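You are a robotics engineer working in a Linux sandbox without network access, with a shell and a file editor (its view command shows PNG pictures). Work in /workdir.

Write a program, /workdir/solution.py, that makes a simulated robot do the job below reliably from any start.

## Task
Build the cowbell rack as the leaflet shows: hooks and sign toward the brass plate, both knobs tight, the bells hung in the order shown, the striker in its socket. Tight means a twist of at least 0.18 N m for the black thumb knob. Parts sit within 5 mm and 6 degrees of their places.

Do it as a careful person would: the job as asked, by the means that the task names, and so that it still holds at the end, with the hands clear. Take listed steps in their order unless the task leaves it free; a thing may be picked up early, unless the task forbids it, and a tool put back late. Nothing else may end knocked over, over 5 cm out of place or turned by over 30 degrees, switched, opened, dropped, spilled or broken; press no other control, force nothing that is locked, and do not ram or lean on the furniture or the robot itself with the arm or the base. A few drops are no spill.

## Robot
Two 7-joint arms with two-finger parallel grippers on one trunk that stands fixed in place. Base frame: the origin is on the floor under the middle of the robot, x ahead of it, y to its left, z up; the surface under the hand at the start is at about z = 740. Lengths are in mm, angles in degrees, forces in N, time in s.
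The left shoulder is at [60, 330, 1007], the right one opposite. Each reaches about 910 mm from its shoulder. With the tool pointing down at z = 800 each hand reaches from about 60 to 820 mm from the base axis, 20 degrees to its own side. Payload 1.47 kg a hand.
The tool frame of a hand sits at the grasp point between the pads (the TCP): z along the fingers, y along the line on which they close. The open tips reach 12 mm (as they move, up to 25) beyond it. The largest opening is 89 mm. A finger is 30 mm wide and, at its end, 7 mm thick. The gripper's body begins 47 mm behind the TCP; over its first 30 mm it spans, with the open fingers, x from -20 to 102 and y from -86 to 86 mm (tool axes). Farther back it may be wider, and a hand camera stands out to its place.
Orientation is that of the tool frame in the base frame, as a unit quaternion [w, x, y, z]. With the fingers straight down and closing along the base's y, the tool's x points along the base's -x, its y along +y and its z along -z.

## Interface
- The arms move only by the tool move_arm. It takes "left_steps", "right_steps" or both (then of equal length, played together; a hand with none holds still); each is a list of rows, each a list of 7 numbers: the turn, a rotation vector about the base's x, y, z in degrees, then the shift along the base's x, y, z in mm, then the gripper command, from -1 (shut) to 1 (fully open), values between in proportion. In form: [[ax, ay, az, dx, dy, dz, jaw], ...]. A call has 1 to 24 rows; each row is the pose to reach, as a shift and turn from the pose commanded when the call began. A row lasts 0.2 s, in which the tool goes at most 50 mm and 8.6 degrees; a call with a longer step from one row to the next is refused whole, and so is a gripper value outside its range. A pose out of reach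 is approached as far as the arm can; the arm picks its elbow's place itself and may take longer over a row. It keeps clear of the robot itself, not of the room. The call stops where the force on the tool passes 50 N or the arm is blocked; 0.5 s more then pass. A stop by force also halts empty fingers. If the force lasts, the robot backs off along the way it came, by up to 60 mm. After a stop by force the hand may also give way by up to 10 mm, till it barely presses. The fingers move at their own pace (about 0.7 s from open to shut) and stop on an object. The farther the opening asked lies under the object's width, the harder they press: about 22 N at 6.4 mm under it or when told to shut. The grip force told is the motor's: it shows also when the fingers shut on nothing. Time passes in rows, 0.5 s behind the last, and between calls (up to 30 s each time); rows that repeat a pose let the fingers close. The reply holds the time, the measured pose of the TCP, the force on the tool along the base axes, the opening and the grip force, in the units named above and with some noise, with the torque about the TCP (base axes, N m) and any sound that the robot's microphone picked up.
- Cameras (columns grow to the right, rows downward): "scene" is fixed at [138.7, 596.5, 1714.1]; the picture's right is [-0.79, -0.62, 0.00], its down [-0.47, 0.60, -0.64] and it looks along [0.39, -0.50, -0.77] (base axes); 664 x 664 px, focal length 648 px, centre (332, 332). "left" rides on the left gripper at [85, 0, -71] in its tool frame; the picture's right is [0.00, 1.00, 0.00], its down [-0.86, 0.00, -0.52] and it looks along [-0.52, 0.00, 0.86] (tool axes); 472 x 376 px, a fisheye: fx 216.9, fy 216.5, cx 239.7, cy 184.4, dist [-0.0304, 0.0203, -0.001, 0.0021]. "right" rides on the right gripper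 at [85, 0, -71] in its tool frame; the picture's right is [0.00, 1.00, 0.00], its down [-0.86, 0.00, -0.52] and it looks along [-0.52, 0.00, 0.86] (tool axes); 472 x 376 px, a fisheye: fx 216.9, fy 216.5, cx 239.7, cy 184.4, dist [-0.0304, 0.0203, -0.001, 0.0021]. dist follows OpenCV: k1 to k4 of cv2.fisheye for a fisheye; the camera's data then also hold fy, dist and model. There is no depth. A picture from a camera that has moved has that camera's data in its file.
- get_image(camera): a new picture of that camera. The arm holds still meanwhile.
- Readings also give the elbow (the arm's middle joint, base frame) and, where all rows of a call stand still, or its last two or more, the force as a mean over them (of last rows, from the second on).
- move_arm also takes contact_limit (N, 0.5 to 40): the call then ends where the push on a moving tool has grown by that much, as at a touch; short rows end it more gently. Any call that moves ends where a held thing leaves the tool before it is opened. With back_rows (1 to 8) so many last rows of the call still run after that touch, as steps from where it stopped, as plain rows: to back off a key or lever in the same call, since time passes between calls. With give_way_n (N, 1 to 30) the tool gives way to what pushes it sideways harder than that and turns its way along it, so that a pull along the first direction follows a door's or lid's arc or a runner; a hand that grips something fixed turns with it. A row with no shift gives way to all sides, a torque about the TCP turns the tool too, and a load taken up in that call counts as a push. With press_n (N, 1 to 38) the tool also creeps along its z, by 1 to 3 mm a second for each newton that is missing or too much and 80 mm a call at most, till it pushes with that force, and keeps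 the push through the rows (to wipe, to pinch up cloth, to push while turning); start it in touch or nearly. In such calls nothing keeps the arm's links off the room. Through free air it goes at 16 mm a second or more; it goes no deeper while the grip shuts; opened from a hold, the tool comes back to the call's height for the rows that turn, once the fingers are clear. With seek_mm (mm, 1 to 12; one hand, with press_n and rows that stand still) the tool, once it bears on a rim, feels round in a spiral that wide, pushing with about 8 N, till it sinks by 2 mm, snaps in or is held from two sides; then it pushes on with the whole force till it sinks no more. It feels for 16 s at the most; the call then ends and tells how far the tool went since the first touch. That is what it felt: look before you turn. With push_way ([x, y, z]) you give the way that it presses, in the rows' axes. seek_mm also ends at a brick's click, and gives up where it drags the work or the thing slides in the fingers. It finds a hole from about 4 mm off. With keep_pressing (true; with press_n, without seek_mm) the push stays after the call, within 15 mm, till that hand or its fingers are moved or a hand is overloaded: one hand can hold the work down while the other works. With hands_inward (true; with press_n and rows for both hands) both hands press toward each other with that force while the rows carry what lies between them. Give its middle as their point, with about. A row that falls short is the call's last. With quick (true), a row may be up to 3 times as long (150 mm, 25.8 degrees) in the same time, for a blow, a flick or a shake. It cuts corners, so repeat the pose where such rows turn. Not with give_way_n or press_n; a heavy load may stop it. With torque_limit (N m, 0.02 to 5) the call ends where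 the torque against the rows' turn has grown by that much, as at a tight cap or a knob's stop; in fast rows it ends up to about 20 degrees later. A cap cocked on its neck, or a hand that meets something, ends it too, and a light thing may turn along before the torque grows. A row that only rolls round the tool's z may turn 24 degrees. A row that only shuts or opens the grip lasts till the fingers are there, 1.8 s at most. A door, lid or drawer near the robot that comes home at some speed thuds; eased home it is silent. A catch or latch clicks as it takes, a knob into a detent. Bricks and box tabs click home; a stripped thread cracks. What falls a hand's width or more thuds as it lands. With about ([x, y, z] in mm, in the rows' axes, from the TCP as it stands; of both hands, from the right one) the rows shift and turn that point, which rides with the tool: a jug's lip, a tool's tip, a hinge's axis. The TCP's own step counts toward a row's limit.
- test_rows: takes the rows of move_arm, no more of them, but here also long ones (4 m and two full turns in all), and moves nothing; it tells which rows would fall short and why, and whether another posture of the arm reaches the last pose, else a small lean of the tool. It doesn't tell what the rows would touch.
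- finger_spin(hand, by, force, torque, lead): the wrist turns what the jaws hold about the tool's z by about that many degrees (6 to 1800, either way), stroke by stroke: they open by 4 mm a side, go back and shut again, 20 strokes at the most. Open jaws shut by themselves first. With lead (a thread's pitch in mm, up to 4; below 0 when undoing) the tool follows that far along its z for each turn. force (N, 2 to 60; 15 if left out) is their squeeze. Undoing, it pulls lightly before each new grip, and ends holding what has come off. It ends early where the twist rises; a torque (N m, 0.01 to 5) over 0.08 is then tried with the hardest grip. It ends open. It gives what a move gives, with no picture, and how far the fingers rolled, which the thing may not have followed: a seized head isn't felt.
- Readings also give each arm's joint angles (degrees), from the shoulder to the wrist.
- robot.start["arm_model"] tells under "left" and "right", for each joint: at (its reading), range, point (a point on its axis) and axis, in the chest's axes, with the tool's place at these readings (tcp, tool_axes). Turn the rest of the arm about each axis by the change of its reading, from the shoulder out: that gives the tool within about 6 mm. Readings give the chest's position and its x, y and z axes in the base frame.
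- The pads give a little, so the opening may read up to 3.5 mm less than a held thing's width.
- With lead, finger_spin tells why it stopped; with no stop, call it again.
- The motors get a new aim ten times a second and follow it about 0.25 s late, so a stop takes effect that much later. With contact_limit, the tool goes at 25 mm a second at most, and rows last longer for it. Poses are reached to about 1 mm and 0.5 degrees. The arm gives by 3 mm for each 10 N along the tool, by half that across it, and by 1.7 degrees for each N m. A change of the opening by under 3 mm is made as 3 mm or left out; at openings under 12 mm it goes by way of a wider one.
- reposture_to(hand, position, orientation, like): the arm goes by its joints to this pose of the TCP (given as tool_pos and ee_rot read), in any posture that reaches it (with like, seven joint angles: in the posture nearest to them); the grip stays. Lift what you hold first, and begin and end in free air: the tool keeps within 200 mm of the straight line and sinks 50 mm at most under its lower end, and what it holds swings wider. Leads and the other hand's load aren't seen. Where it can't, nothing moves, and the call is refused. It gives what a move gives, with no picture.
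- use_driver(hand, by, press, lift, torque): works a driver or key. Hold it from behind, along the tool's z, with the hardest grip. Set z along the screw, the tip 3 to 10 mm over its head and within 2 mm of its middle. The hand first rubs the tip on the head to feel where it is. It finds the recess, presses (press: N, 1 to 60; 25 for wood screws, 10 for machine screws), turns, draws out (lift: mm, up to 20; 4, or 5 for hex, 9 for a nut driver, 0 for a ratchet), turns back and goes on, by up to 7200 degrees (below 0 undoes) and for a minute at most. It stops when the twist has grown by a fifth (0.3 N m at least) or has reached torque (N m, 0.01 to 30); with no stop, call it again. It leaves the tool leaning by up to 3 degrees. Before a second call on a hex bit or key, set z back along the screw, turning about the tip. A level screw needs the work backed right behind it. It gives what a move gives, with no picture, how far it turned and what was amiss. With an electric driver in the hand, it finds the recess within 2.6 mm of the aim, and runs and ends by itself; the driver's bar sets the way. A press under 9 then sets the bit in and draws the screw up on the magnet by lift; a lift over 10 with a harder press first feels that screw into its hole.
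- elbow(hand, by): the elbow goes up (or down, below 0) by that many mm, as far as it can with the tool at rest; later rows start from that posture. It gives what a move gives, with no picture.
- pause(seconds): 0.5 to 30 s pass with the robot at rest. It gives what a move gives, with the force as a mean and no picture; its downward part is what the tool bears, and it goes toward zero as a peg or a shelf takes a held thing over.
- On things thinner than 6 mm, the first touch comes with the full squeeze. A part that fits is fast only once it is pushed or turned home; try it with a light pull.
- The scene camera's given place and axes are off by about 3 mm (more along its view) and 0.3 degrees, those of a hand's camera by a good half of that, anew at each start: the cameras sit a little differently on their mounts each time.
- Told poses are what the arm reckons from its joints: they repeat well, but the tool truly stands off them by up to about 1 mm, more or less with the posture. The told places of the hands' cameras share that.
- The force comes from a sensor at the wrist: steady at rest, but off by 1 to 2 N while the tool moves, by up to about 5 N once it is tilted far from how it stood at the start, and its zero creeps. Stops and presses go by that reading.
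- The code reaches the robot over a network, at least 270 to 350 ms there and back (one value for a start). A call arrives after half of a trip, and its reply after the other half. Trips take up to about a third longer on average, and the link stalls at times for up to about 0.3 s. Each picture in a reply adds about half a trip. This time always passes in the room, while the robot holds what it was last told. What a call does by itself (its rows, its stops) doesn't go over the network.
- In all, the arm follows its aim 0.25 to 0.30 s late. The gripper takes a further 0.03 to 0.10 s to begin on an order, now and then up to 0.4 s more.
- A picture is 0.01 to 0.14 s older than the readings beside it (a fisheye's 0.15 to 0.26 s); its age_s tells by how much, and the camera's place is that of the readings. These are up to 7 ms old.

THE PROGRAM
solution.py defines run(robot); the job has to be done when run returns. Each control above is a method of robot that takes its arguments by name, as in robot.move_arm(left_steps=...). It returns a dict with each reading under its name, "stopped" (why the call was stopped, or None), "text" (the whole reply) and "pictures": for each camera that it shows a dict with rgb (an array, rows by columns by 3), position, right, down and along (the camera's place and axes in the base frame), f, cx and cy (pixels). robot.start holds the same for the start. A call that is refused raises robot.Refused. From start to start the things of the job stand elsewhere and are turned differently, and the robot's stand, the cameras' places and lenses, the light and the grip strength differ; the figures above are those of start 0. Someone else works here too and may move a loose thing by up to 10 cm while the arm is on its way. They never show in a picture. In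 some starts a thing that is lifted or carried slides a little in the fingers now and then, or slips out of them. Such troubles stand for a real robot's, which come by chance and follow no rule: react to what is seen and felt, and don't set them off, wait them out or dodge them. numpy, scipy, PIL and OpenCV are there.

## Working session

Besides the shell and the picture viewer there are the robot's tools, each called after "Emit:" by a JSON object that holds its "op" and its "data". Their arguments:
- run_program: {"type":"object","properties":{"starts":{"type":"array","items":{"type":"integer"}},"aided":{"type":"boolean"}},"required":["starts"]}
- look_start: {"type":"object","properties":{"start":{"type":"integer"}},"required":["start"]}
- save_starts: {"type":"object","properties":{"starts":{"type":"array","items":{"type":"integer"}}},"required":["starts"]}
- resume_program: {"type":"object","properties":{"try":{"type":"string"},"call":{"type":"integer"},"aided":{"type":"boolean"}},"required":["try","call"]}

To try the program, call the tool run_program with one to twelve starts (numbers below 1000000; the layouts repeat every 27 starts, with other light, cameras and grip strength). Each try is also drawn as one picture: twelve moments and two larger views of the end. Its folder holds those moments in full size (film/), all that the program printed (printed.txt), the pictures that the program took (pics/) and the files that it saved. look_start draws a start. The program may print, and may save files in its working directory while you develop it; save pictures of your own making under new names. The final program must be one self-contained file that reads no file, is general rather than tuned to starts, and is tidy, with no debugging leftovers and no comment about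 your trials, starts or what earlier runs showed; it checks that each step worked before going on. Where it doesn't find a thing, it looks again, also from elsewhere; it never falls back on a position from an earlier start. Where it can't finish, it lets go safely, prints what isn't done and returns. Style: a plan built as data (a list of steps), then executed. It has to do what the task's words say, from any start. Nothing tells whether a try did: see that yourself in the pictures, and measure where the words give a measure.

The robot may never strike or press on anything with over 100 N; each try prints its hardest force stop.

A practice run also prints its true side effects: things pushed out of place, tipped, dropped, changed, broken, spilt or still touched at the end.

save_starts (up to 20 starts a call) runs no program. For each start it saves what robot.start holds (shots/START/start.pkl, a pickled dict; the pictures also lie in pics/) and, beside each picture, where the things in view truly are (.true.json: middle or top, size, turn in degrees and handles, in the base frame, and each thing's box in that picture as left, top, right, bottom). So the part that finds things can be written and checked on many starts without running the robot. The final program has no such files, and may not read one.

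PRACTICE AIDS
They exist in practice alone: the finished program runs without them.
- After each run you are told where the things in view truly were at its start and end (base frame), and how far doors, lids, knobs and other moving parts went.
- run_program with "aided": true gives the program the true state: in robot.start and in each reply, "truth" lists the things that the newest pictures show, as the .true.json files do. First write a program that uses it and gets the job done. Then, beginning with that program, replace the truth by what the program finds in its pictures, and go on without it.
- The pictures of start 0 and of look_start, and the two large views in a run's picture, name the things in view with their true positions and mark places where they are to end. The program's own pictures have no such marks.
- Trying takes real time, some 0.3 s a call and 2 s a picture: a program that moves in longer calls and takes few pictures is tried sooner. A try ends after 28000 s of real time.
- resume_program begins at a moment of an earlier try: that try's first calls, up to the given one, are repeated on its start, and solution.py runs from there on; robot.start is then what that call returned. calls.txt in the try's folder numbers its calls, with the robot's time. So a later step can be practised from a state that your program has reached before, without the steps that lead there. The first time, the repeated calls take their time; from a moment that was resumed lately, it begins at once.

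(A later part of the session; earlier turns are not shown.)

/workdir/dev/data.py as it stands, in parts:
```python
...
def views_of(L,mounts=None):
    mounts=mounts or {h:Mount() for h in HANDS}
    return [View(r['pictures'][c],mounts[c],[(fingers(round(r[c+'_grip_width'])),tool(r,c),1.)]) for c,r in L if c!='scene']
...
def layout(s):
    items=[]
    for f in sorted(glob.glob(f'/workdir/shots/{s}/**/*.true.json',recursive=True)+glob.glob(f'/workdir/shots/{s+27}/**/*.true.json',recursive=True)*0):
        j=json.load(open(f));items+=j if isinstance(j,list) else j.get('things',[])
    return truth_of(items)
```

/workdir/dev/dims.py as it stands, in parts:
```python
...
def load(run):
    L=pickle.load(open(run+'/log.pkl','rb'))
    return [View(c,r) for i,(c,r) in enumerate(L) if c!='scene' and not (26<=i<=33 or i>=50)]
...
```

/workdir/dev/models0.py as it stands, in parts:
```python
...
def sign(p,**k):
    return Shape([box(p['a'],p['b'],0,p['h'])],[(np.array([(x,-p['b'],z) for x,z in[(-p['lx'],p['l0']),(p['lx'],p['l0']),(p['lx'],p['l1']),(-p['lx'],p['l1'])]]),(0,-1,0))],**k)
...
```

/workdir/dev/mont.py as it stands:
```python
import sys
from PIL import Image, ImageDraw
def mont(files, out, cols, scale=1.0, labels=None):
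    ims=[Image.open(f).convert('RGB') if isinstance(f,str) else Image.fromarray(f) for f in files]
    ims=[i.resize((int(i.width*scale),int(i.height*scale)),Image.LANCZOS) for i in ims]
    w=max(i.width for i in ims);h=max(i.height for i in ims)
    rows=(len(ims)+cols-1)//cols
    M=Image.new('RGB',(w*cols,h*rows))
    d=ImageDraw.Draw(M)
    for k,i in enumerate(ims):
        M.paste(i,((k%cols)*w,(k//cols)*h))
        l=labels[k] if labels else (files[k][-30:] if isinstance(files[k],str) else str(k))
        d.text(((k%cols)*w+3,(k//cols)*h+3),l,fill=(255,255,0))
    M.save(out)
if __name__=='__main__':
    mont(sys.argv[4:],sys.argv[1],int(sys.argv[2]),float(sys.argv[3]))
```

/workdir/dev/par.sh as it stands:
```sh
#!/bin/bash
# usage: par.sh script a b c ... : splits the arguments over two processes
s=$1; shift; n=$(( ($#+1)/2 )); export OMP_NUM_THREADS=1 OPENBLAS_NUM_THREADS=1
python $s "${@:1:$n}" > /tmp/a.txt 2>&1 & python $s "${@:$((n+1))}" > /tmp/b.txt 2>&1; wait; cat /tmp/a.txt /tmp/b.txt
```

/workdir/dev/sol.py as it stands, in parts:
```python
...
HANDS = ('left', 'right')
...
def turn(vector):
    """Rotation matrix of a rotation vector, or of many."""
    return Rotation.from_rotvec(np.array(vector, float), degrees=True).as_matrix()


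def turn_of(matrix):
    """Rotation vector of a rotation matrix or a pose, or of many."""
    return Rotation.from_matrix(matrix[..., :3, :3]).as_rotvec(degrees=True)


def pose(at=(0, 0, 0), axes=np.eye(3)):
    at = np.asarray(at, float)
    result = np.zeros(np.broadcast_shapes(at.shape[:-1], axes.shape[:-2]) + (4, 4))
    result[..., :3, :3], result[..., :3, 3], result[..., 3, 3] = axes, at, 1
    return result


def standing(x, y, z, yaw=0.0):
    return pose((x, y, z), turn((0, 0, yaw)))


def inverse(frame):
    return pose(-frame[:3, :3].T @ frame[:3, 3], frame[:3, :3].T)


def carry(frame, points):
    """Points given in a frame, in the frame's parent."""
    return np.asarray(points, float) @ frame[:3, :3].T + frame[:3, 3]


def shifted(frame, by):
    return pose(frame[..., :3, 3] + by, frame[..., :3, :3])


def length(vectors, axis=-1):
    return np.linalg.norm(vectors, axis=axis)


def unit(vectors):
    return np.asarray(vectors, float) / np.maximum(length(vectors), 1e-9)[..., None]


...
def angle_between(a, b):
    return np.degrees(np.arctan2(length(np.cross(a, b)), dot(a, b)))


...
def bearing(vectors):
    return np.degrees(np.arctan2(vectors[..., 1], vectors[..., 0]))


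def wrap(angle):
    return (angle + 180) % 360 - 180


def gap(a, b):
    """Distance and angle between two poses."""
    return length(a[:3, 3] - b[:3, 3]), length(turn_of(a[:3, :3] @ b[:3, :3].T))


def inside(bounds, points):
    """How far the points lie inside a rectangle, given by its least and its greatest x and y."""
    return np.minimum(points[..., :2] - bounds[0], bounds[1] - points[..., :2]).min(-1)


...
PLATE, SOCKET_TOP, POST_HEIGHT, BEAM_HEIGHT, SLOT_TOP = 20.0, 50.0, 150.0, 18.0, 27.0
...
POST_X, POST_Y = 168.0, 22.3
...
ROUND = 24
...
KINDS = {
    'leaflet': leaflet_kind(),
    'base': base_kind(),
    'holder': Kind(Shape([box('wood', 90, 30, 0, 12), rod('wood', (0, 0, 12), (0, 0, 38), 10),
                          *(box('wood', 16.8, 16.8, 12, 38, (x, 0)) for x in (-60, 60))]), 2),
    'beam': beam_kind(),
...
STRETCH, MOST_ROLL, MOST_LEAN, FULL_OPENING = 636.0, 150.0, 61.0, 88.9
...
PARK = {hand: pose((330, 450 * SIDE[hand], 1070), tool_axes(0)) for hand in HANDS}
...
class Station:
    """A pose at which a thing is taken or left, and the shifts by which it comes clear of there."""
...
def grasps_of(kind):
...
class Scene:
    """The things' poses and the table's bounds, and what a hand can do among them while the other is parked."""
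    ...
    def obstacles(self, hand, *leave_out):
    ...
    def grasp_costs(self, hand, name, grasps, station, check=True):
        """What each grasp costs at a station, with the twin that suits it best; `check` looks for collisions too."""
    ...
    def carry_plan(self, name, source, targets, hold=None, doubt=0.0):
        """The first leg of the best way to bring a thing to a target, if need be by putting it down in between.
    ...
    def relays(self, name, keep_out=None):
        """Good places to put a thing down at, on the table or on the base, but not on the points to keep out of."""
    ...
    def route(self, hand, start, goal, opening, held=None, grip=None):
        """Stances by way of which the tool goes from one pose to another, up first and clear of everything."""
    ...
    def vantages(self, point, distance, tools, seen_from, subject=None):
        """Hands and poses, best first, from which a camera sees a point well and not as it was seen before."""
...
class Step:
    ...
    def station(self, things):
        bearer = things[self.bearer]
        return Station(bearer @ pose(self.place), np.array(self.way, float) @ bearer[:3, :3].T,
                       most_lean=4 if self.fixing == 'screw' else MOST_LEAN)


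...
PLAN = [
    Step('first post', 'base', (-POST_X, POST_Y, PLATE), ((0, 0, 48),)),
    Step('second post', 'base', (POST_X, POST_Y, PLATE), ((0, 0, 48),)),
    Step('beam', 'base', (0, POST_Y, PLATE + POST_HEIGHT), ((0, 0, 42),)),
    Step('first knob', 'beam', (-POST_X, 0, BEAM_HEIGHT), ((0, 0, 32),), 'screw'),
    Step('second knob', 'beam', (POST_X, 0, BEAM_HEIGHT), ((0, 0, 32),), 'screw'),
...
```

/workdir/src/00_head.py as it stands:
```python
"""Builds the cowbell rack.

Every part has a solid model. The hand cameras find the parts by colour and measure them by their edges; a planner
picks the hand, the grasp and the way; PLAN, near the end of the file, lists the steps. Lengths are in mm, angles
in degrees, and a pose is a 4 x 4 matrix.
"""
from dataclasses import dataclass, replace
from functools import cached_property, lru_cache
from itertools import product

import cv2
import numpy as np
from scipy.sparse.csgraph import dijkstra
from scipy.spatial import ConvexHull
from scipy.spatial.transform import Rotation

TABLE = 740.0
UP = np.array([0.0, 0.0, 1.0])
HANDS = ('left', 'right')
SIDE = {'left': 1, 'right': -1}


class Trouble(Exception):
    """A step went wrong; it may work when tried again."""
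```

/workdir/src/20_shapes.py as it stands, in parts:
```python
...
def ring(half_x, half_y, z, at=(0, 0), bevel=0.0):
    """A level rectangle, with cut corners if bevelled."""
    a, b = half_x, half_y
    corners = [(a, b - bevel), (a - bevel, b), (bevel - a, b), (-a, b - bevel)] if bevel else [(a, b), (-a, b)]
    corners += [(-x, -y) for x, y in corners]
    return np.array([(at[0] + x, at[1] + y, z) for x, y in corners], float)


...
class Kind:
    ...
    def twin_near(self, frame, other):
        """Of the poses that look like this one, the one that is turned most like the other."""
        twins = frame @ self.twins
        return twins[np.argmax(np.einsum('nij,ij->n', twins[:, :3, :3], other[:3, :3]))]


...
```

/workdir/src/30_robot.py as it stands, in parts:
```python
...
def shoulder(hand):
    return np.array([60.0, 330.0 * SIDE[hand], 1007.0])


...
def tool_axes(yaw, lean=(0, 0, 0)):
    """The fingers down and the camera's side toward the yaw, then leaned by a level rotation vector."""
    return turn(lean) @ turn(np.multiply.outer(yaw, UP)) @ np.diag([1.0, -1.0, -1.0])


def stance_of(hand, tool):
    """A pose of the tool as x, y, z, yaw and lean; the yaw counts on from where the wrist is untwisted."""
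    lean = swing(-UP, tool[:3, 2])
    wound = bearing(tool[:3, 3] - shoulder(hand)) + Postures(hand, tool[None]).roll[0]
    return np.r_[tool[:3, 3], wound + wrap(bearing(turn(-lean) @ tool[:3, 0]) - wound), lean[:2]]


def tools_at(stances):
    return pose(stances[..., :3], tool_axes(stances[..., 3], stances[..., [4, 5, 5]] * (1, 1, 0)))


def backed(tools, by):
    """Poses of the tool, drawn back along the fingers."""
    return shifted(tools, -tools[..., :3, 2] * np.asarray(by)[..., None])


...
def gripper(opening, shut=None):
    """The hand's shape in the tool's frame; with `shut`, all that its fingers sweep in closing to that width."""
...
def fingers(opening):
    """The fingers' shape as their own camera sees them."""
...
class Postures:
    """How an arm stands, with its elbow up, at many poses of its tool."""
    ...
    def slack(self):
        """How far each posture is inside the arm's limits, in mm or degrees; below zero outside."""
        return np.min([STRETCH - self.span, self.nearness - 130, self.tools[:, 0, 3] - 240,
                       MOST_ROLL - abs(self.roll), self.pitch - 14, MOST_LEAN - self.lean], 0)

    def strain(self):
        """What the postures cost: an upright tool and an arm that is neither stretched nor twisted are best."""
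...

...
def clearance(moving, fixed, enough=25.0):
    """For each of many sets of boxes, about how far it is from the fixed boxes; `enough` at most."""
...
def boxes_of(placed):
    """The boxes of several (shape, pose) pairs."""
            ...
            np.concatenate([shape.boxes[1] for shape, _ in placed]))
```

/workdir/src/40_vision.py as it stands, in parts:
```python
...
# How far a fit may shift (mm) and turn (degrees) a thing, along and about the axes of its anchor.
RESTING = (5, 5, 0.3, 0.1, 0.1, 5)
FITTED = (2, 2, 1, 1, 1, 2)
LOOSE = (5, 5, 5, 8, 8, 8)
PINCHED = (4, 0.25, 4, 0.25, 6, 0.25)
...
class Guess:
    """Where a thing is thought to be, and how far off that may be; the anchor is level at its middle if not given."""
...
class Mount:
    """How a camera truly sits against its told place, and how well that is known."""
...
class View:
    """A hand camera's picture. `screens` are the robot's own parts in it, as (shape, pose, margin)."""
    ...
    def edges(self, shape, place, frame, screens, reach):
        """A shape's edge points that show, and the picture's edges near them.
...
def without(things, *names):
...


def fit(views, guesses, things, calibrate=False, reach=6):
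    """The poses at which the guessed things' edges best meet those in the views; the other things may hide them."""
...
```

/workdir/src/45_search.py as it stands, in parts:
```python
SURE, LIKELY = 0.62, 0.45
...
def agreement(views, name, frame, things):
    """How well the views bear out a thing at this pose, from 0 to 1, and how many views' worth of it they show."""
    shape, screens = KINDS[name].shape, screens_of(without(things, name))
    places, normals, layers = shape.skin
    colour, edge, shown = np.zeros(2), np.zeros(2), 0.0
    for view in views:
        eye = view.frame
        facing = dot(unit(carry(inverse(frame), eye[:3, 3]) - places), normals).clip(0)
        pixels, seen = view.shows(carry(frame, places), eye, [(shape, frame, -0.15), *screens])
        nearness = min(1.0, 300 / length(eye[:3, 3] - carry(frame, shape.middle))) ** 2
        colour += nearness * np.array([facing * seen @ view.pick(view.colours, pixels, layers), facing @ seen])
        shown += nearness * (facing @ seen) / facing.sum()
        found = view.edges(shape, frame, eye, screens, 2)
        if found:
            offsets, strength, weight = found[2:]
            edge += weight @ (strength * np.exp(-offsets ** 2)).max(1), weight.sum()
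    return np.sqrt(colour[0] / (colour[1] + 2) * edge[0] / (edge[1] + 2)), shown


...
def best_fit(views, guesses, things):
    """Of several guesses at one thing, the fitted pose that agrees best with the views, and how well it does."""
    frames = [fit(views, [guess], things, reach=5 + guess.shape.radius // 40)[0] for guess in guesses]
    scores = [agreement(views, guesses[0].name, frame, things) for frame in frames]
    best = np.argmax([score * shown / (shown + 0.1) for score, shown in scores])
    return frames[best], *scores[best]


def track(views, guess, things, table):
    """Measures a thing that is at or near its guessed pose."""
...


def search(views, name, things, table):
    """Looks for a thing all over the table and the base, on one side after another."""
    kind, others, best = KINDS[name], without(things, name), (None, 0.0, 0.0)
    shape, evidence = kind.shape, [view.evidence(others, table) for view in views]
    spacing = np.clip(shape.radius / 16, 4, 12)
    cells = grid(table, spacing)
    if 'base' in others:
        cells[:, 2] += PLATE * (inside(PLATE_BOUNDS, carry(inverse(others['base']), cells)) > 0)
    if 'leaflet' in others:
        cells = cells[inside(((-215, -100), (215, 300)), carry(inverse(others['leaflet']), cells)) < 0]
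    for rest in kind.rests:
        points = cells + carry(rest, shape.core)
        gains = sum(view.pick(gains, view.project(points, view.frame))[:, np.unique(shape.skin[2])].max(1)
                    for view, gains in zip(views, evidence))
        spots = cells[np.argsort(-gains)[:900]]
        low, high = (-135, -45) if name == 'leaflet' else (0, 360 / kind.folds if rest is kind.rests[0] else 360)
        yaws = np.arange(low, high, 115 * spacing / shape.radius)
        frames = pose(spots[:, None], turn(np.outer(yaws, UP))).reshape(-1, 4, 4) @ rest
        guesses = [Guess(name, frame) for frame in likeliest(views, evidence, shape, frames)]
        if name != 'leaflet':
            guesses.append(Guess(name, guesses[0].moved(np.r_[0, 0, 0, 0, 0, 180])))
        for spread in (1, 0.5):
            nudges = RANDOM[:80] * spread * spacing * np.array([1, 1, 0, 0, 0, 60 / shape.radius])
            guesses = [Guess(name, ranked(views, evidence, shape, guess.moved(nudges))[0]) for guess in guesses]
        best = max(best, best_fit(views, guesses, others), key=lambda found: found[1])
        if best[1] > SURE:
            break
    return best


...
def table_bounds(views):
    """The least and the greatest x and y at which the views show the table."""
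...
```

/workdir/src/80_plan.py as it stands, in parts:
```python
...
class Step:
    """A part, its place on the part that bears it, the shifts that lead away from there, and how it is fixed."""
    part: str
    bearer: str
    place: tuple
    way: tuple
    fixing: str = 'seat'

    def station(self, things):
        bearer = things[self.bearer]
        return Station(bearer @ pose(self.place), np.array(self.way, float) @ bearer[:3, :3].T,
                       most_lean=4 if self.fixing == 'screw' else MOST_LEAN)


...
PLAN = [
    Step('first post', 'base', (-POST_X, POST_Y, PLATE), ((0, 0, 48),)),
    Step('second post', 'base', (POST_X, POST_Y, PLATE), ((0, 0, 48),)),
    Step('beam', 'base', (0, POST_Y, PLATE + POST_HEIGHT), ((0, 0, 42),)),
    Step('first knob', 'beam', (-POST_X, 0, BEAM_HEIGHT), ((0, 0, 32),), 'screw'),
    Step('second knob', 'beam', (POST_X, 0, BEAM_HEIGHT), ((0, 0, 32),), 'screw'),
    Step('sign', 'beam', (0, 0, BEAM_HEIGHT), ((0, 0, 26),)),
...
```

```bash
cd /workdir && cat >> dev/data.py <<'E'
def world(s):
    T=layout(s)
    FT=pickle.load(open('/workdir/v/fits14.pkl','rb'))
    if 'leaflet' not in T: T['leaflet']=FT[s][0].get('leaflet') if s in FT and 'leaflet' in FT[s][0] else standing(T['base'][0,3]+235,T['base'][1,3],740,-90)
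    xs=np.array([f[:2,3] for n,f in T.items() if n!='leaflet']);x0=min(xs[:,0].min()-25,T['base'][0,3]-290);y=T['base'][1,3]
    return T,np.array([(x0,y-660),(x0+710,y+620)])
E
cat > dev/t_reach.py <<'E'
from data import *
import time
for s in map(int,sys.argv[1:]):
    T,tb=world(s);th={k:T[k] for k in('leaflet','holder','base')};sc=Scene(th,tb);line=[];t0=time.time()
    for st in PLAN:
        S=st.station(th);G=grasps_of(KINDS[st.part]);own=np.array([g.cost for g in G])
        line.append('%s/%s'%tuple('%.0f'%(sc.grasp_costs(h,st.part,G,S)[0]+own).min() for h in HANDS));th[st.part]=S.frame
    print(s,T['base'][:2,3],round(turn_of(T['base'])[2]),' '.join(line).replace('inf','-'),round(time.time()-t0,1))
E
dev/par.sh dev/t_reach.py {0..26}
```

```text
0 [676.  18.] -76 3/69 124/25 45/- 36/- -/- 62/- 39/82 43/54 66/40 169/39 96/34 2.0
1 [818.  14.] -82 51/- -/76 -/- -/- -/- -/- 159/203 163/179 196/161 -/156 -/52 0.3
2 [658. -39.] -81 3/48 151/12 53/50 41/- -/62 70/94 39/49 43/40 73/40 175/36 102/35 1.2
3 [671. -38.] 102 117/7 3/30 34/27 -/47 36/- 51/46 -/124 -/- -/- 113/- 45/- 1.1
4 [ 729. -169.] -96 59/67 -/12 -/79 -/- -/85 -/120 159/68 172/44 204/40 -/39 -/34 0.8
5 [684. -34.] -106 26/124 76/3 -/45 -/- -/36 -/62 40/170 49/66 63/43 109/39 63/31 1.1
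6 [587. 128.] -88 1/135 16/3 7/52 37/- 68/42 15/70 37/169 38/69 38/42 39/39 34/31 1.7
7 [ 649. -126.] -89 15/30 -/0 92/20 84/- -/36 115/39 42/41 66/38 133/37 202/36 133/35 1.2
8 [ 707. -161.] -83 37/33 -/16 -/- -/- -/- 199/- 87/40 173/39 226/38 -/38 -/36 0.9
9 [717.  77.] -70 3/108 151/48 54/- 41/- -/- 71/- 39/158 43/120 75/107 177/101 104/41 0.8
10 [774. -77.] -92 55/133 -/31 -/- -/- -/- -/- 159/165 161/120 188/72 311/56 -/34 0.6
11 [678. -92.] 74 78/2 17/66 105/17 -/37 -/- 207/27 -/38 -/112 -/- -/- -/- 0.9
12 [661.   8.] -107 17/122 48/3 -/39 -/- -/36 -/56 38/181 39/70 40/43 50/39 39/30 1.5
13 [643.  54.] -93 1/135 49/8 33/55 40/- -/47 51/72 37/163 38/66 41/42 44/39 47/32 1.5
14 [602.   8.] -92 1/69 52/2 19/21 36/- -/36 37/38 38/59 38/43 42/39 45/38 54/32 2.4
15 [684.  12.] -82 12/87 127/18 58/150 51/- -/- 75/206 39/160 42/61 66/41 135/39 88/34 1.0
16 [617.  76.] -91 1/124 32/2 11/49 37/- -/40 30/66 37/161 38/61 38/42 42/39 37/32 1.5
17 [ 707. -245.] -100 79/45 -/12 -/39 -/- -/53 -/70 166/41 196/41 -/37 -/36 -/35 0.9
18 [653.  16.] 107 75/12 3/31 16/33 -/54 36/- 29/57 -/- -/- 115/- 33/- 32/- 1.2
19 [ 713. -138.] -88 38/50 -/12 -/84 -/- -/- -/181 84/55 136/40 198/39 -/39 -/35 0.8
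20 [650.  60.] 95 47/2 2/79 8/43 -/39 36/- 26/62 -/126 130/- 58/- 39/- 38/- 1.2
21 [ 699. -150.] 69 116/2 38/67 -/17 -/37 -/- -/28 -/39 -/113 -/- -/- -/- 0.7
22 [684.  71.] -91 12/- 64/16 58/99 61/- -/- 91/122 37/183 40/125 41/62 63/41 55/32 1.1
23 [625.  87.] -87 1/124 39/14 13/61 36/- -/54 29/86 37/161 38/66 39/42 42/41 39/32 1.5
24 [691.  43.] -94 12/- 72/14 80/92 112/- -/84 121/115 39/180 40/120 48/57 73/41 64/32 1.1
25 [681.  -1.] -97 12/134 80/13 100/60 -/- -/52 147/84 39/162 40/68 56/42 110/40 64/32 1.2
26 [681.   4.] 90 74/2 1/77 39/41 -/38 36/- 57/61 -/124 -/- -/- 123/- 116/- 0.9
```

```bash
cd /workdir && cat > src/55_sliding.py <<'E'
# ---------------------------------------------------------------------------------------------------- sliding the base

def buildable(scene, base):
    """Whether the hands reach every place of the rack with ease if the base stands at this pose."""
    things = {'base': base, 'leaflet': scene.things['leaflet'], 'holder': scene.things['holder']}
    stages = []
    for step in PLAN:
        stages.append((step, step.station(things), Scene(dict(things), scene.table)))
        things[step.part] = stages[-1][1].frame
    for check, (step, station, stage) in product((False, True), sorted(stages, key=lambda s: s[1].most_lean)):
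        grasps = grasps_of(KINDS[step.part])
        costs = (stage.grasp_costs(hand, step.part, grasps, station, check)[0] + [grasp.cost for grasp in grasps]
                 for hand in sorted(HANDS, key=lambda hand: -SIDE[hand] * station.frame[1, 3]))
        if not any(cost.min() < 125 for cost in costs):
            return False
    return True


def pulled(base, first, second, drift):
    """The base's pose when its ends have come so far toward the robot, straight across it or drifting aside."""
    way = turn(drift * UP) @ base[:3, 1] * -np.sign(base[0, 1])
    a, b = carry(base, [(-POST_X, 0, 0), (POST_X, 0, 0)]) + np.outer((first, second), way)
    return standing(*(a + b) / 2, bearing(b - a))


def slide_goal(scene):
    """The nearest pose of the base at which the rack can be built, and the poses that it passes on the way."""
    base, shape = scene.things['base'], KINDS['base'].shape
    fixtures = boxes_of([(KINDS[name].shape, scene.things[name]) for name in ('leaflet', 'holder')])
    pulls = [(a, b, drift) for a, b in product(range(0, 300, 15), repeat=2) for drift in (0, -20, 20) if abs(a - b) < 110]
    for a, b, drift in sorted(pulls, key=lambda pull: max(pull[:2]) + 0.5 * min(pull[:2]) + 2 * abs(pull[2])):
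        way = np.array([pulled(base, share * (a + 12), share * (b + 12), drift) for share in np.linspace(0, 1, 9)])
        room = clearance((way[:, None] @ shape.boxes[0], shape.boxes[1]), fixtures)
        if (room.min() > min(room[0] - 1, 12) and inside(scene.table, carry(way[-1], shape.corners)).min() > 0
                and buildable(scene, pulled(base, a, b, drift))):
            return way
    raise Trouble('there is no place in reach for the base')


def stroke(scene, goal):
    """The next pull toward the goal, with shut fingers behind a socket or the plate: hand, first and last pose."""
    base, fingers_at = scene.things['base'], gripper(4).edges[0]
    side = np.sign(base[0, 1])
    behind = side * base[:3, 1]
    ends = np.array([(-POST_X, 0, 0), (POST_X, 0, 0)])
    needs = carry(goal, ends) - carry(base, ends)
    end = np.argmax(needs @ -behind)
    pull = unit(needs[end] * (1, 1, 0)) * min(length(needs[end]), np.ptp(needs @ behind) + 45, 90)
    hooks = (((ends[end, 0], POST_Y + side * 15.3, SOCKET_TOP), PLATE), ((ends[end, 0] * 0.9, side * 62, PLATE), 0))
    options = []
    for hand, (edge, floor), yaw, lean in product(HANDS, hooks, range(0, 360, 90), range(0, 60, 8)):
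        edge = carry(base, edge)
        axes = tool_axes(bearing(behind) + yaw, lean * unit(np.cross(edge - shoulder(hand), UP)))
        points = fingers_at @ axes.T
        height = TABLE + floor + 5 - points[:, 2].min()
        low = points[points[:, 2] + height < edge[2] + 2]
        at = edge + (5 - (low @ behind).min()) * behind - (low @ base[:3, 0]).mean() * base[:3, 0]
        first = pose((*at[:2], height), axes)
        last = shifted(first, pull - 5 * behind)
        postures = Postures(hand, np.array([first, backed(first, 55), last, backed(last, 55)]))
        if postures.slack().min() > 0:
            boxes = postures.boxes(gripper(4))
            room = min(clearance(boxes, scene.obstacles(hand), 14)[:2].min(),
                       clearance(boxes, scene.obstacles(hand, 'base'), 14).min())
            if room > 2.5:
                options.append((postures.strain().max() + 25 * (yaw % 180 > 0) - 5 * room, hand, first, last))
    if not options:
        raise Trouble('no hand can get behind the base')
    return min(options, key=lambda option: option[0])[1:]
E
cat > src/60_arms.py <<'E'
# ---------------------------------------------------------------------------------------------------- the arms

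class Arms:
    """The robot, moved by poses of its tools."""

    def __init__(self, robot):
        self.robot, self.readings = robot, robot.start
        self.jaws = dict.fromkeys(HANDS, FULL_OPENING)
        self.mounts = {hand: Mount() for hand in HANDS}

    def call(self, control, **arguments):
        """Works a control, and tells why it stopped early, if it did."""
        try:
            self.readings = getattr(self.robot, control)(**arguments)
        except self.robot.Refused as refusal:
            raise Trouble(f'{control} was refused: {refusal}') from None
        return self.readings['stopped'] or ''

    def tool(self, hand):
        w, x, y, z = self.readings[f'{hand}_ee_rot']
        return pose(self.readings[f'{hand}_tool_pos'], Rotation.from_quat((x, y, z, w)).as_matrix())

    def width(self, hand):
        return self.readings[f'{hand}_grip_width']

    def parked(self, hand):
        return max(gap(self.tool(hand), PARK[hand])) < 5

    def look(self, hand):
        picture = self.robot.get_image(camera=hand)['pictures'][hand]
        return View(picture, self.mounts[hand], [(fingers(round(self.width(hand))), self.tool(hand), 1.0)])

    def play(self, hand, tools, **options):
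        """One call that takes the tool through the poses and lets it come to rest."""
        start, tools = self.tool(hand), np.array([*tools, tools[-1], tools[-1]])
        rows = np.c_[turn_of(tools[:, :3, :3] @ start[:3, :3].T), tools[:, :3, 3] - start[:3, 3],
                     np.full(len(tools), min(2 * self.jaws[hand] / FULL_OPENING - 1, 1))]
        stopped = self.call('move_arm', **{f'{hand}_steps': rows.tolist()}, **options)
        if 'left the tool' in stopped:
            raise Trouble(f'a part slipped out of the {hand} hand')
        return stopped

    def way(self, hand, goal):
        """The tool's stance and its change on the shortest way to a pose."""
        start = stance_of(hand, self.tool(hand))
        change = stance_of(hand, goal) - start
        change[3] = wrap(change[3])
        return start, change

    def move(self, hand, goal, exact=False):
        """Moves straight through free air, setting off and arriving softly."""
        for _ in range(3 if exact else 1):
            start, change = self.way(hand, goal)
            count = 1 + int(max(length(change[:3]) / 28, (abs(change[3]) + length(change[4:])) / 5))
            shares = (1 - np.cos(np.arange(1, count + 1) * np.pi / count)) / 2
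            if self.play(hand, tools_at(start + shares[:, None] * change)):
                raise Trouble(f'the {hand} arm was stopped on its way')
            distance, angle = gap(self.tool(hand), goal)
            if distance < 0.35 and angle < 0.2:
                break
        if distance > 5 or angle > 3:
            raise Trouble(f'the {hand} arm fell short')

    def travel(self, hand, stances):
        for start, end in zip(stances, stances[1:]):
            change = end - start
            count = 1 + int(max(length(change[:3]) / 560, (abs(change[3]) + length(change[4:])) / 98))
            for stance in np.linspace(start, end, count + 1)[1:]:
                self.move(hand, tools_at(stance))

    def feel(self, hand, goal, limit):
        """Moves slowly toward a pose until the tool meets so many newtons; tells how far it stays from it."""
        start, change = self.way(hand, goal)
        count = min(1 + int(length(change[:3]) / 4), 22)
        self.play(hand, tools_at(np.linspace(start, start + change, count + 1)[1:]), contact_limit=limit)
        return gap(self.tool(hand), goal)[0]

    def seek(self, hand, force):
        """Presses down and feels round for a hole."""
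        self.play(hand, [self.tool(hand)], press_n=force, seek_mm=4, push_way=[0, 0, -1])

    def set_jaws(self, hand, opening):
        self.jaws[hand] = opening
        self.play(hand, [self.tool(hand)])

    def straighten(self, hand):
        """Takes the arm, which is high up and free, to its parking pose with the elbow up and nothing wound."""
        x, y, z, w = Rotation.from_matrix(PARK[hand][:3, :3]).as_quat()
        self.call('reposture_to', hand=hand, position=PARK[hand][:3, 3].tolist(), orientation=[w, x, y, z],
                  like=[-24, -35, 0, 130, 0, 85, -24])

    def wound(self, hand):
        """Whether the arm has drifted far from its plain posture."""
        joints = self.readings[f'{hand}_joint angles']
        return max(abs(joints[0]), abs(joints[2]), abs(joints[4])) > 100
E
cat > src/70_job.py <<'E'
# ---------------------------------------------------------------------------------------------------- the job

# Where each hand looks from at first: x, y to its own side, and the yaw.
SURVEY = ((490, 370, 70), (670, 280, 0), (620, 80, -60), (460, 110, -130))
IN_HOLDER = {'first post': -60, 'second post': 60, 'striker': 0}


@dataclass(eq=False)
class Hold:
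    name: str
    hand: str
    grasp: Grasp


class Job:
    """What is known of the things, and the work on them."""

    def __init__(self, robot):
        self.arms, self.scene, self.hold = Arms(robot), Scene({}, None), None
        self.built, self.doubted, self.failures = [], set(), 0

    @property
    def things(self):
        """The things' poses, with a held one where the hand has it now."""
        if self.hold:
            self.scene.things[self.hold.name] = self.arms.tool(self.hold.hand) @ inverse(self.hold.grasp.frame)
        return self.scene.things

    # ------------------------------------------------------------------------------------------------ getting about

    def go(self, hand, goal, opening=FULL_OPENING):
        """Brings a hand to a pose, round everything that is known; the other hand is parked first."""
        other = HANDS[hand == 'left']
        if not self.arms.parked(other):
            self.park(other)
        if self.arms.wound(hand) and not self.hold:
            self.park(hand)
        self.travel(hand, goal, opening)

    def travel(self, hand, goal, opening):
        start, width = self.arms.tool(hand), round(self.arms.width(hand))
        if self.hold:
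            stances = self.scene.route(hand, start, goal, width, self.hold.name, inverse(self.hold.grasp.frame))
        else:
            stances = self.scene.route(hand, start, goal, max(width, 4))
        self.arms.travel(hand, stances)
        if not self.hold and abs(opening - self.arms.jaws[hand]) > 1:
            self.arms.set_jaws(hand, opening)

    def park(self, hand):
        self.travel(hand, PARK[hand], FULL_OPENING)
        if self.arms.wound(hand):
            self.arms.straighten(hand)

    # ------------------------------------------------------------------------------------------------ looking

    def survey(self):
        """Looks over the whole table from high up, and finds everything on it."""
        views = []
        for hand in HANDS:
            tool = self.arms.tool(hand)
            self.arms.play(hand, [shifted(tool, UP * share * max(1050 - tool[2, 3], 0)) for share in (0.3, 0.7, 1)])
            self.arms.straighten(hand)
        for hand in HANDS:
            for x, y, yaw in SURVEY:
                tool = pose((x, y * SIDE[hand], 995), tool_axes(yaw * SIDE[hand]) @ turn((0, 25, 0)))
                self.arms.travel(hand, [stance_of(hand, self.arms.tool(hand)), stance_of(hand, tool)])
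                views.append(self.arms.look(hand))
            self.arms.travel(hand, [stance_of(hand, frame) for frame in (self.arms.tool(hand), PARK[hand])])
        self.scene.table = table_bounds(views)
        for name in KINDS:
            self.things[name], score = self.spot(views, name)
            self.doubted |= {name} if score < SURE else set()
            if name in ('beam', 'second knob'):
                sure = [Guess(other, frame, STANDING if other in IN_HOLDER else RESTING)
                        for other, frame in without(self.things, *self.doubted).items()]
                self.things.update(zip((guess.name for guess in sure), fit(views, sure, self.things, True)))
        for name in KINDS:
            if name in self.doubted:
                self.find(name)

    def spot(self, views, name):
        """A thing's likeliest pose in the views, and how sure it is: where it belongs, or else anywhere."""
        others, best = without(self.things, name, *self.doubted), (None, -1.0)
        for station in self.berths(name):
            found = track(views, Guess(name, station.frame, STANDING), others, self.scene.table)
            best = max(best, found, key=lambda option: option[1])
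        if best[1] < SURE:
            best = max(best, search(views, name, others, self.scene.table), key=lambda option: option[1])
        return best

    def berths(self, name):
        """The stations in the holder and on the rack that the thing may be in."""
        berths = [step.station(self.things) for step in PLAN if step.part == name and step.bearer in self.things
                  and step.bearer in ('base', *self.built)]
        if name in IN_HOLDER:
            berths.append(Station(self.things['holder'] @ pose((IN_HOLDER[name], 0, 12)), 45 * UP[None]))
        return berths

    def view_of(self, point, distance, views=(), subject=None):
        """A picture of a point, from another side than the given views'."""
        tools = {hand: self.arms.tool(hand) for hand in HANDS}
        for hand, tool in self.scene.vantages(point, distance, tools, [view.frame[:3, 3] for view in views], subject)[:4]:
            with suppress(Trouble):
                self.go(hand, tool)
                return [self.arms.look(hand)]
        return []

    def find(self, name):
        """Finds a thing that is not where it was thought to be: near there first, then all over the table."""
        middle, (depth, width) = self.scene.table.mean(0), np.ptp(self.scene.table, axis=0)
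        sweep = [(*(middle + (x * depth, y * width)), TABLE) for y in (0.36, 0.12, -0.12, -0.36) for x in (-0.3, 0)]
        views, point = [], carry(self.things[name], KINDS[name].shape.core) * (1, 1, 0) + (TABLE + 30) * UP
        for stage in range(4):
            for _ in range(2):
                views += self.view_of(point, 280 if stage == 0 else 200, views, name)
            for spot in sweep if stage == 2 else ():
                views += self.view_of(np.array(spot), 330)
            frame, score = self.spot(views, name) if views else (self.things[name], 0)
            point = carry(frame, KINDS[name].shape.core)
            if score > (SURE, SURE - 0.07, SURE, LIKELY)[stage]:
                self.settle(name, frame)
                return
        raise Trouble(f'the {name} is not to be found')

    def settle(self, name, frame):
        """Notes a thing's new pose; what is built on the base goes with it."""
        if name == 'base':
            change = frame @ inverse(self.things[name])
            self.things.update({part: change @ self.things[part] for part in self.built})
        self.things[name] = frame
        self.doubted.discard(name)

    def measure(self, views, name, freedom=RESTING):
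        """Measures a thing that should be near its known pose."""
        frame, score = track(views, Guess(name, self.things[name], freedom), self.things, self.scene.table)
        if score < LIKELY:
            self.doubted.add(name)
            raise Trouble(f'the {name} is not where it was')
        self.settle(name, frame)

    def measure_hold(self, bearer=None):
        """Measures how the held thing sits in the fingers, and with it the thing that is to bear it."""
        name, hand, grasp = self.hold.name, self.hold.hand, self.hold.grasp
        views = [self.arms.look(hand)]
        anchor = pose(carry(self.things[name], grasp.pinch.centre), self.arms.tool(hand)[:3, :3])
        guess = Guess(name, self.things[name], PINCHED, anchor)
        frame, score = track(views, guess, self.things, self.scene.table)
        if score > LIKELY - 0.1:
            self.hold.grasp = replace(grasp, frame=inverse(frame) @ self.arms.tool(hand))
        if bearer:
            self.measure(views, bearer, LEVEL)

    # ------------------------------------------------------------------------------------------------ handling

    def plan(self, name, targets):
        frame, kind = self.things[name], KINDS[name]
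        ways = [berth.way for berth in self.berths(name) if gap(kind.twin_near(frame, berth.frame), berth.frame)[0] < 15]
        source = Station(frame, ways[0] if ways else 30 * UP[None])
        hold = self.hold and (self.hold.hand, self.hold.grasp)
        return source, self.scene.carry_plan(name, source, targets, hold, 25.0 * self.failures)

    def take(self, name, targets):
        """Picks a thing up with a grasp that suits its way to the targets."""
        source, leg = self.plan(name, targets)
        hand, grasp, pinch = leg.hand, leg.grasp, leg.grasp.pinch
        self.things[name] = leg.start
        self.go(hand, backed(leg.start @ grasp.frame, grasp.back), pinch.opening)
        self.measure([self.arms.look(hand)], name, RESTING if name not in IN_HOLDER else STANDING)
        distance, angle = gap(self.things[name], leg.start)
        if distance > 8 or angle > 12:
            raise Trouble(f'the {name} has moved')
        tool = self.things[name] @ grasp.frame
        self.arms.move(hand, backed(tool, grasp.back))
        if self.arms.feel(hand, tool, 5) < 3:
            self.arms.set_jaws(hand, 0)
        if not -5 - pinch.taper < self.arms.width(hand) - pinch.width < 3:
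            self.doubted.add(name)
            self.let_go(hand, grasp)
            raise Trouble(f'the fingers missed the {name}')
        self.hold = Hold(name, hand, grasp)
        for shift in source.way:
            self.arms.move(hand, shifted(tool, shift))
        self.measure_hold()

    def let_go(self, hand, grasp):
        self.scene.things, self.hold = self.things, None
        self.arms.set_jaws(hand, grasp.pinch.opening)
        self.arms.move(hand, backed(self.arms.tool(hand), grasp.back))

    def put(self, targets, step=None):
        """Carries the held thing on and leaves it; tells whether that was at a target."""
        name, hand = self.hold.name, self.hold.hand
        leg = self.plan(name, targets)[1]
        step, station, frame = step if leg.target in targets else None, leg.target, leg.end
        self.go(hand, shifted(frame, station.way[-1]) @ self.hold.grasp.frame)
        for _ in range(3):
            self.measure_hold(step and step.bearer)
            frame = KINDS[name].twin_near(step.station(self.things).frame, frame) if step else frame
            hover = shifted(frame, station.way[-1]) @ self.hold.grasp.frame
            distance, angle = gap(hover, self.arms.tool(hand))
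            if distance > 12 or angle > 6:
                raise Trouble(f'the {name} has slid in the fingers')
            self.arms.move(hand, hover, exact=True)
            if distance < 2.5 and angle < 1.5:
                break
        tool, grasp = frame @ self.hold.grasp.frame, self.hold.grasp
        if not getattr(self, step.fixing if step else 'stand')(hand, tool, station.way):
            for shift in station.way:
                self.arms.move(hand, shifted(tool, shift))
            raise Trouble(f'the {name} does not go into its place')
        self.let_go(hand, grasp)
        self.doubted.add(name)
        if not step:
            self.measure([self.arms.look(hand)], name)
        return leg.target in targets

    def stand(self, hand, tool, way):
        return self.arms.feel(hand, shifted(tool, -3 * UP), 3) < 7

    def seat(self, hand, tool, way):
        if self.arms.feel(hand, shifted(tool, -4 * UP), 6) > 7:
            self.arms.seek(hand, 10)
        return self.arms.tool(hand)[2, 3] < tool[2, 3] + 3

    def hang(self, hand, tool, way):
        return self.arms.feel(hand, shifted(tool, way[0]), 3) < 2 and self.arms.feel(hand, tool, 3) < 4

    def screw(self, hand, tool, way):
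        if self.arms.feel(hand, tool, 4) > 7.7:
            self.arms.seek(hand, 6)
        if self.arms.tool(hand)[2, 3] > tool[2, 3] + 7.7:
            return False
        for _ in range(6):
            if 'torque asked for' in self.arms.call('finger_spin', hand=hand, by=1080, force=20, torque=0.25, lead=1):
                break
        return True

    # ------------------------------------------------------------------------------------------------ the steps

    def persist(self, work):
        """Repeats a piece of work until it tells that it is done, mending what goes wrong."""
        self.failures = 0
        for _ in range(16):
            try:
                for name in KINDS:
                    if name in self.doubted and not self.hold:
                        self.find(name)
                if work():
                    return
            except Trouble:
                self.failures += 1
                self.recover()
                if self.failures > 7:
                    raise
        raise Trouble('the work makes no headway')

    def recover(self):
        """Notes it if the hand has lost what it held."""
        hold = self.hold
        if hold and self.arms.width(hold.hand) < hold.grasp.pinch.width - hold.grasp.pinch.taper - 5:
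            self.scene.things, self.hold = self.things, None
            self.things[hold.name] = shifted(self.things[hold.name], (TABLE - self.things[hold.name][2, 3]) * UP)
            self.doubted.add(hold.name)

    def bring(self, name, targets, step=None):
        if not self.hold:
            self.take(name, targets)
        return self.put(targets, step)

    def misfit(self, step):
        """How far a part is from its place, as a share of what is allowed."""
        goal, kind = step.station(self.things).frame, KINDS[step.part]
        frame = kind.twin_near(self.things[step.part], goal)
        tilt = angle_between(frame[:3, 2], goal[:3, 2]) if kind.folds == ROUND else gap(frame, goal)[1]
        apart = carry(frame, kind.shape.core) - carry(goal, kind.shape.core)
        return max(length(apart) / 4, tilt / 5, abs(apart[2]) / 2.5)

    def inspect(self, step, views):
        """Measures a part on the rack, with what bears it, and tells whether it is in its place."""
        name = step.part
        point = carry(self.things[name], KINDS[name].shape.middle)
        while len(views) < 2 and (more := self.view_of(point, 170, views, name)):
            views = views + more
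        self.measure(views, name, LOOSE)
        guesses = [Guess(name, self.things[name], LOOSE), Guess(step.bearer, self.things[step.bearer], LEVEL)]
        frame, bearer = fit(views, guesses, self.things)
        self.settle(step.bearer, bearer)
        self.settle(name, frame)
        return self.misfit(step) < 1

    def build(self, step):
        def work():
            if self.bring(step.part, [step.station(self.things)], step):
                hand = min(HANDS, key=self.arms.parked)
                return self.inspect(step, [self.arms.look(hand)])
            return False

        self.persist(work)
        self.built.append(step.part)

    def draw_base_near(self):
        """Slides the base toward the robot if the hands cannot reach all of the rack, and makes room for that."""
        if buildable(self.scene, self.things['base']):
            return
        way, shape = slide_goal(self.scene), KINDS['base'].shape
        swept = np.vstack([carry(frame, ring(210, 77, 50)) for frame in way])
        boxes = (way[:, None] @ shape.boxes[0], shape.boxes[1])

        def work():
            for name, frame in without(self.things, 'base', 'leaflet', 'holder').items():
                if clearance(boxes, boxes_of([(KINDS[name].shape, frame)])).min() < 10 or self.hold and self.hold.name == name:
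                    targets = self.scene.relays(name, swept)
                    if not targets:
                        raise Trouble(f'there is no room for the {name}')
                    self.bring(name, targets)
                    return False
            if buildable(self.scene, self.things['base']):
                return True
            self.pull(way[-1])
            return False

        self.persist(work)

    def pull(self, goal):
        hand, first, last = stroke(self.scene, goal)
        before = self.things['base']
        self.go(hand, backed(first, 55), 0)
        self.measure([self.arms.look(hand)], 'base')
        if gap(before, self.things['base'])[0] > 2.5:
            return
        self.doubted.add('base')
        if self.arms.feel(hand, first, 5) < 3:
            self.arms.feel(hand, last, 25)
        pull = self.arms.tool(hand)[:3, 3] - first[:3, 3]
        self.arms.move(hand, shifted(self.arms.tool(hand), -5 * unit(pull)))
        self.arms.move(hand, backed(self.arms.tool(hand), 55))
        travel = max(length(pull) - 5, 0)
        self.things['base'] = pulled(before, *((travel, 0) if carry(inverse(before), first[:3, 3])[0] < 0 else (0, travel)), 0)
E
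cat > src/90_run.py <<'E'
def run(robot):
    job = Job(robot)
    try:
        job.survey()
        job.draw_base_near()
        for step in PLAN:
            job.build(step)
    except Trouble as trouble:
        print('Not done:', ', '.join(step.part for step in PLAN if step.part not in job.built), '-', trouble)
    for hand in HANDS:
        if not job.arms.parked(hand):
            job.park(hand)
E
python - <<'E'
s=open('/workdir/src/00_head.py').read()
s=s.replace("from dataclasses","from contextlib import suppress\nfrom dataclasses")
open('/workdir/src/00_head.py','w').write(s)
s=open('/workdir/src/40_vision.py').read()
s=s.replace("""RESTING = (5, 5, 0.3, 0.1, 0.1, 5)
FITTED = (2, 2, 1, 1, 1, 2)
""","""RESTING = (5, 5, 0.5, 0.1, 0.1, 5)
STANDING = (4, 4, 0.7, 1.5, 1.5, 3)
LEVEL = (2, 2, 0.8, 0.3, 0.3, 0.6)
""")
open('/workdir/src/40_vision.py','w').write(s)
s=open('/workdir/src/45_search.py').read()
s=s.replace('''from 0 to 1, and how many views' worth of it they show."""''','''from 0 to 1."""''')
s=s.replace("edge[0] / (edge[1] + 2)), shown","edge[0] / (edge[1] + 2)) * min(shown / 0.1, 1)")
s=s.replace('''    best = np.argmax([score * shown / (shown + 0.1) for score, shown in scores])
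    return frames[best], *scores[best]''','''    return frames[np.argmax(scores)], max(scores)''')
s=s.replace("(None, 0.0, 0.0)","(None, -1.0)")
open('/workdir/src/45_search.py','w').write(s)
s=open('/workdir/src/80_plan.py').read()
s=s.replace('''        bearer = things[self.bearer]
        return Station(bearer @ pose(self.place), np.array(self.way, float) @ bearer[:3, :3].T,
''','''        frame = things[self.bearer] @ pose(self.place)
        if self.studs:
            a, b = (carry(things[post], (0, 0, POST_HEIGHT + 20)) for post in self.studs)
            if length((a + b) / 2 - frame[:3, 3] - 20 * UP) < 8:
                frame = standing(*(a + b)[:2] / 2, frame[2, 3], bearing((b - a) * np.sign((b - a) @ frame[:3, 0])))
        return Station(frame, np.array(self.way, float) @ frame[:3, :3].T,
''').replace("    fixing: str = 'seat'\n","    fixing: str = 'seat'\n    studs: tuple = ()\n").replace("((0, 0, 42),)),","((0, 0, 42),), studs=('first post', 'second post')),")
open('/workdir/src/80_plan.py','w').write(s)
E
python build.py; cat > dev/t_slide.py <<'E'
from data import *
import time
for s in map(int,sys.argv[1:]):
    T,tb=world(s);sc=Scene(T,tb);t0=time.time()
    if buildable(sc,T['base']): print(s,'ok',round(time.time()-t0,1));continue
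    try:
        way=slide_goal(sc);sh=KINDS['base'].shape;boxes=(way[:,None]@sh.boxes[0],sh.boxes[1])
        blk=[n for n,f in without(T,'base','leaflet','holder').items() if clearance(boxes,boxes_of([(KINDS[n].shape,f)])).min()<10]
        h,a,b=stroke(sc,way[-1])
        print(s,T['base'][:2,3],round(turn_of(T['base'])[2]),'->',way[-1][:2,3].round(),round(turn_of(way[-1])[2]),blk,h,stance_of(h,a).round(),(b-a)[:2,3].round(),round(time.time()-t0,1))
    except Trouble as e: print(s,e,round(time.time()-t0,1))
E
dev/par.sh dev/t_slide.py {0..26}
```

```text
1625 lines
0 [676.  18.] -76 -> [650.  11.] -81 [] right [ 773. -131.  793.   14.    4.  -15.] [-46. -11.] 2.0
1 no hand can get behind the base 1.8
2 ok 0.9
3 [671. -38.] 102 -> [637. -45.] 110 [] left [649. 129. 790.  12.   0.  -0.] [-60. -14.] 4.1
4 no hand can get behind the base 1.3
5 [684. -34.] -106 -> [644. -22.] -96 [] left [785. 112. 794. -16.  -7. -23.] [-74.  19.] 1.0
6 ok 0.9
7 ok 1.0
8 [ 707. -161.] -83 -> [ 658. -167.] -75 [] left [744.  16. 796.   7. -10. -22.] [-76. -11.] 1.0
9 no hand can get behind the base 1.1
10 no hand can get behind the base 1.5
11 [678. -92.] 74 -> [623. -76.] 84 [] left [ 736.   66.  792. -106.   -3.   -7.] [-89.  23.] 8.9
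12 [661.   8.] -107 -> [635.  16.] -102 ['beam'] left [765. 152. 793. -17.  -4. -16.] [-45.  13.] 1.0
13 ok 0.9
14 ok 2.0
15 [684.  12.] -82 -> [657.   8.] -87 ['beam'] right [ 765. -147.  794.    8.    4.  -15.] [-47.  -6.] 0.9
16 ok 0.9
17 [ 707. -245.] -100 -> [ 651. -235.] -85 ['white bell'] right [792. -93. 796. -10.   8. -23.] [-94.  11.] 1.3
18 [653.  16.] 107 -> [627.   8.] 102 [] right [ 715. -141.  792.   17.    2.   -8.] [-45. -13.] 2.4
19 [ 713. -138.] -88 -> [ 656. -140.] -78 ['beam'] left [765.  34. 794.   2.  -6. -15.] [-91.  -6.] 1.1
20 [650.  60.] 95 -> [631.  58.] 92 [] right [ 678. -106.  790.    5.    0.   -0.] [-32.  -3.] 1.9
21 no hand can get behind the base 13.9
22 [684.  71.] -91 -> [665.  71.] -94 [] right [ 739. -100.  794.   -1.    5.  -15.] [-32.   1.] 0.9
23 ok 0.8
24 ok 0.7
25 [681.  -1.] -97 -> [662.   1.] -94 [] left [759. 159. 794.  -7.  -4. -16.] [-32.   4.] 0.9
26 [681.   4.] 90 -> [632.   4.] 93 ['beam'] left [694. 172. 790.  -0.   0.  -0.] [-62.  -0.] 7.6
```

```bash
cd /workdir
cat > dev/t_lf.py <<'E'
from data import *
out={}
for s in range(12):
    L=pickle.load(open(f'/workdir/runs/014_start{s}/log.pkl','rb'));V=views_of(L);tb=table_bounds(V)
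    out[s]=(search(V,'leaflet',{},tb)[0],tb);B=layout(s)['base']
    print(s,(out[s][0]-B)[:2,3].round(),round(turn_of(out[s][0])[2]),(tb-B[:2,3]).ravel().round())
pickle.dump(out,open('/workdir/v/leaf.pkl','wb'))
E
python dev/t_lf.py; cat >> dev/data.py <<'E'
def world(s):
    T=layout(s);LF=pickle.load(open('/workdir/v/leaf.pkl','rb'));b=T['base'][:2,3]
    if s in LF: T['leaflet'],tb=LF[s]
    else: T['leaflet']=standing(b[0]+250,b[1],740,-90);tb=np.array([(b[0]-290,b[1]-640),(b[0]+420,b[1]+640)])
    return T,tb
E
cat > dev/t_dbg.py <<'E'
from data import *
import sol
for s in (1,4,9,10,21):
    T,tb=world(s);sc=Scene(T,tb);way=slide_goal(sc);print(s,T['base'][:2,3],way[-1][:2,3].round(),round(turn_of(way[-1])[2]))
    try: h,a,b=stroke(sc,way[-1]);print(h,stance_of(h,a).round(),(b-a)[:2,3].round())
    except Trouble as e: print(e)
E
python dev/t_dbg.py
```

```text
0 [270. -32.] -87 [-294. -621.  417.  655.]
1 [ 142. -137.] -37 [-341. -617.  365.  659.]
2 [252.  46.] -89 [-281. -669.  440.  617.]
3 [ 254. -103.] -85 [-294. -670.  422.  616.]
4 [226. 160.] -94 [-347. -484.  364.  797.]
5 [247. -34.] -93 [-302. -579.  414.  712.]
6 [ 274. -118.] -86 [-255. -686.  456.  595.]
7 [266. 210.] -93 [-217. -532.  494.  754.]
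8 [206.  39.] -89 [-375. -542.  341.  739.]
9 [257. -92.] -91 [-340. -635.  381.  646.]
10 [201.  12.] -86 [-392. -631.  319.  650.]
11 [276. -68.] -98 [-296. -666.  415.  615.]
1 [818.  14.] [680.  -5.] -90
no hand can get behind the base
4 [ 729. -169.] [ 650. -161.] -79
no hand can get behind the base
9 [717.  77.] [656.  55.] -87
no hand can get behind the base
10 [774. -77.] [665. -73.] -84
no hand can get behind the base
21 [ 699. -150.] [ 611. -116.] 82
no hand can get behind the base
```

```bash
cd /workdir && cat > dev/t_dbg.py <<'E'
from data import *
import sol,inspect
src=inspect.getsource(stroke).replace("            if room > 2.5:","            if yaw==0: print(hand,floor,yaw,lean,round(room,1),clearance(boxes,scene.obstacles(hand),14),clearance(boxes,scene.obstacles(hand,'leaflet'),14))\n            if room > 2.5:")
exec(src)
for s in (4,):
    T,tb=world(s);sc=Scene(T,tb);way=slide_goal(sc);print(s,T['base'][:2,3],way[-1][:2,3].round(),round(turn_of(way[-1])[2]))
    try: h,a,b=stroke(sc,way[-1]);print(h,stance_of(h,a).round(),(b-a)[:2,3].round())
    except Trouble as e: print(e)
E
python dev/t_dbg.py
```

```text
4 [ 729. -169.] [ 650. -161.] -79
no hand can get behind the base
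```

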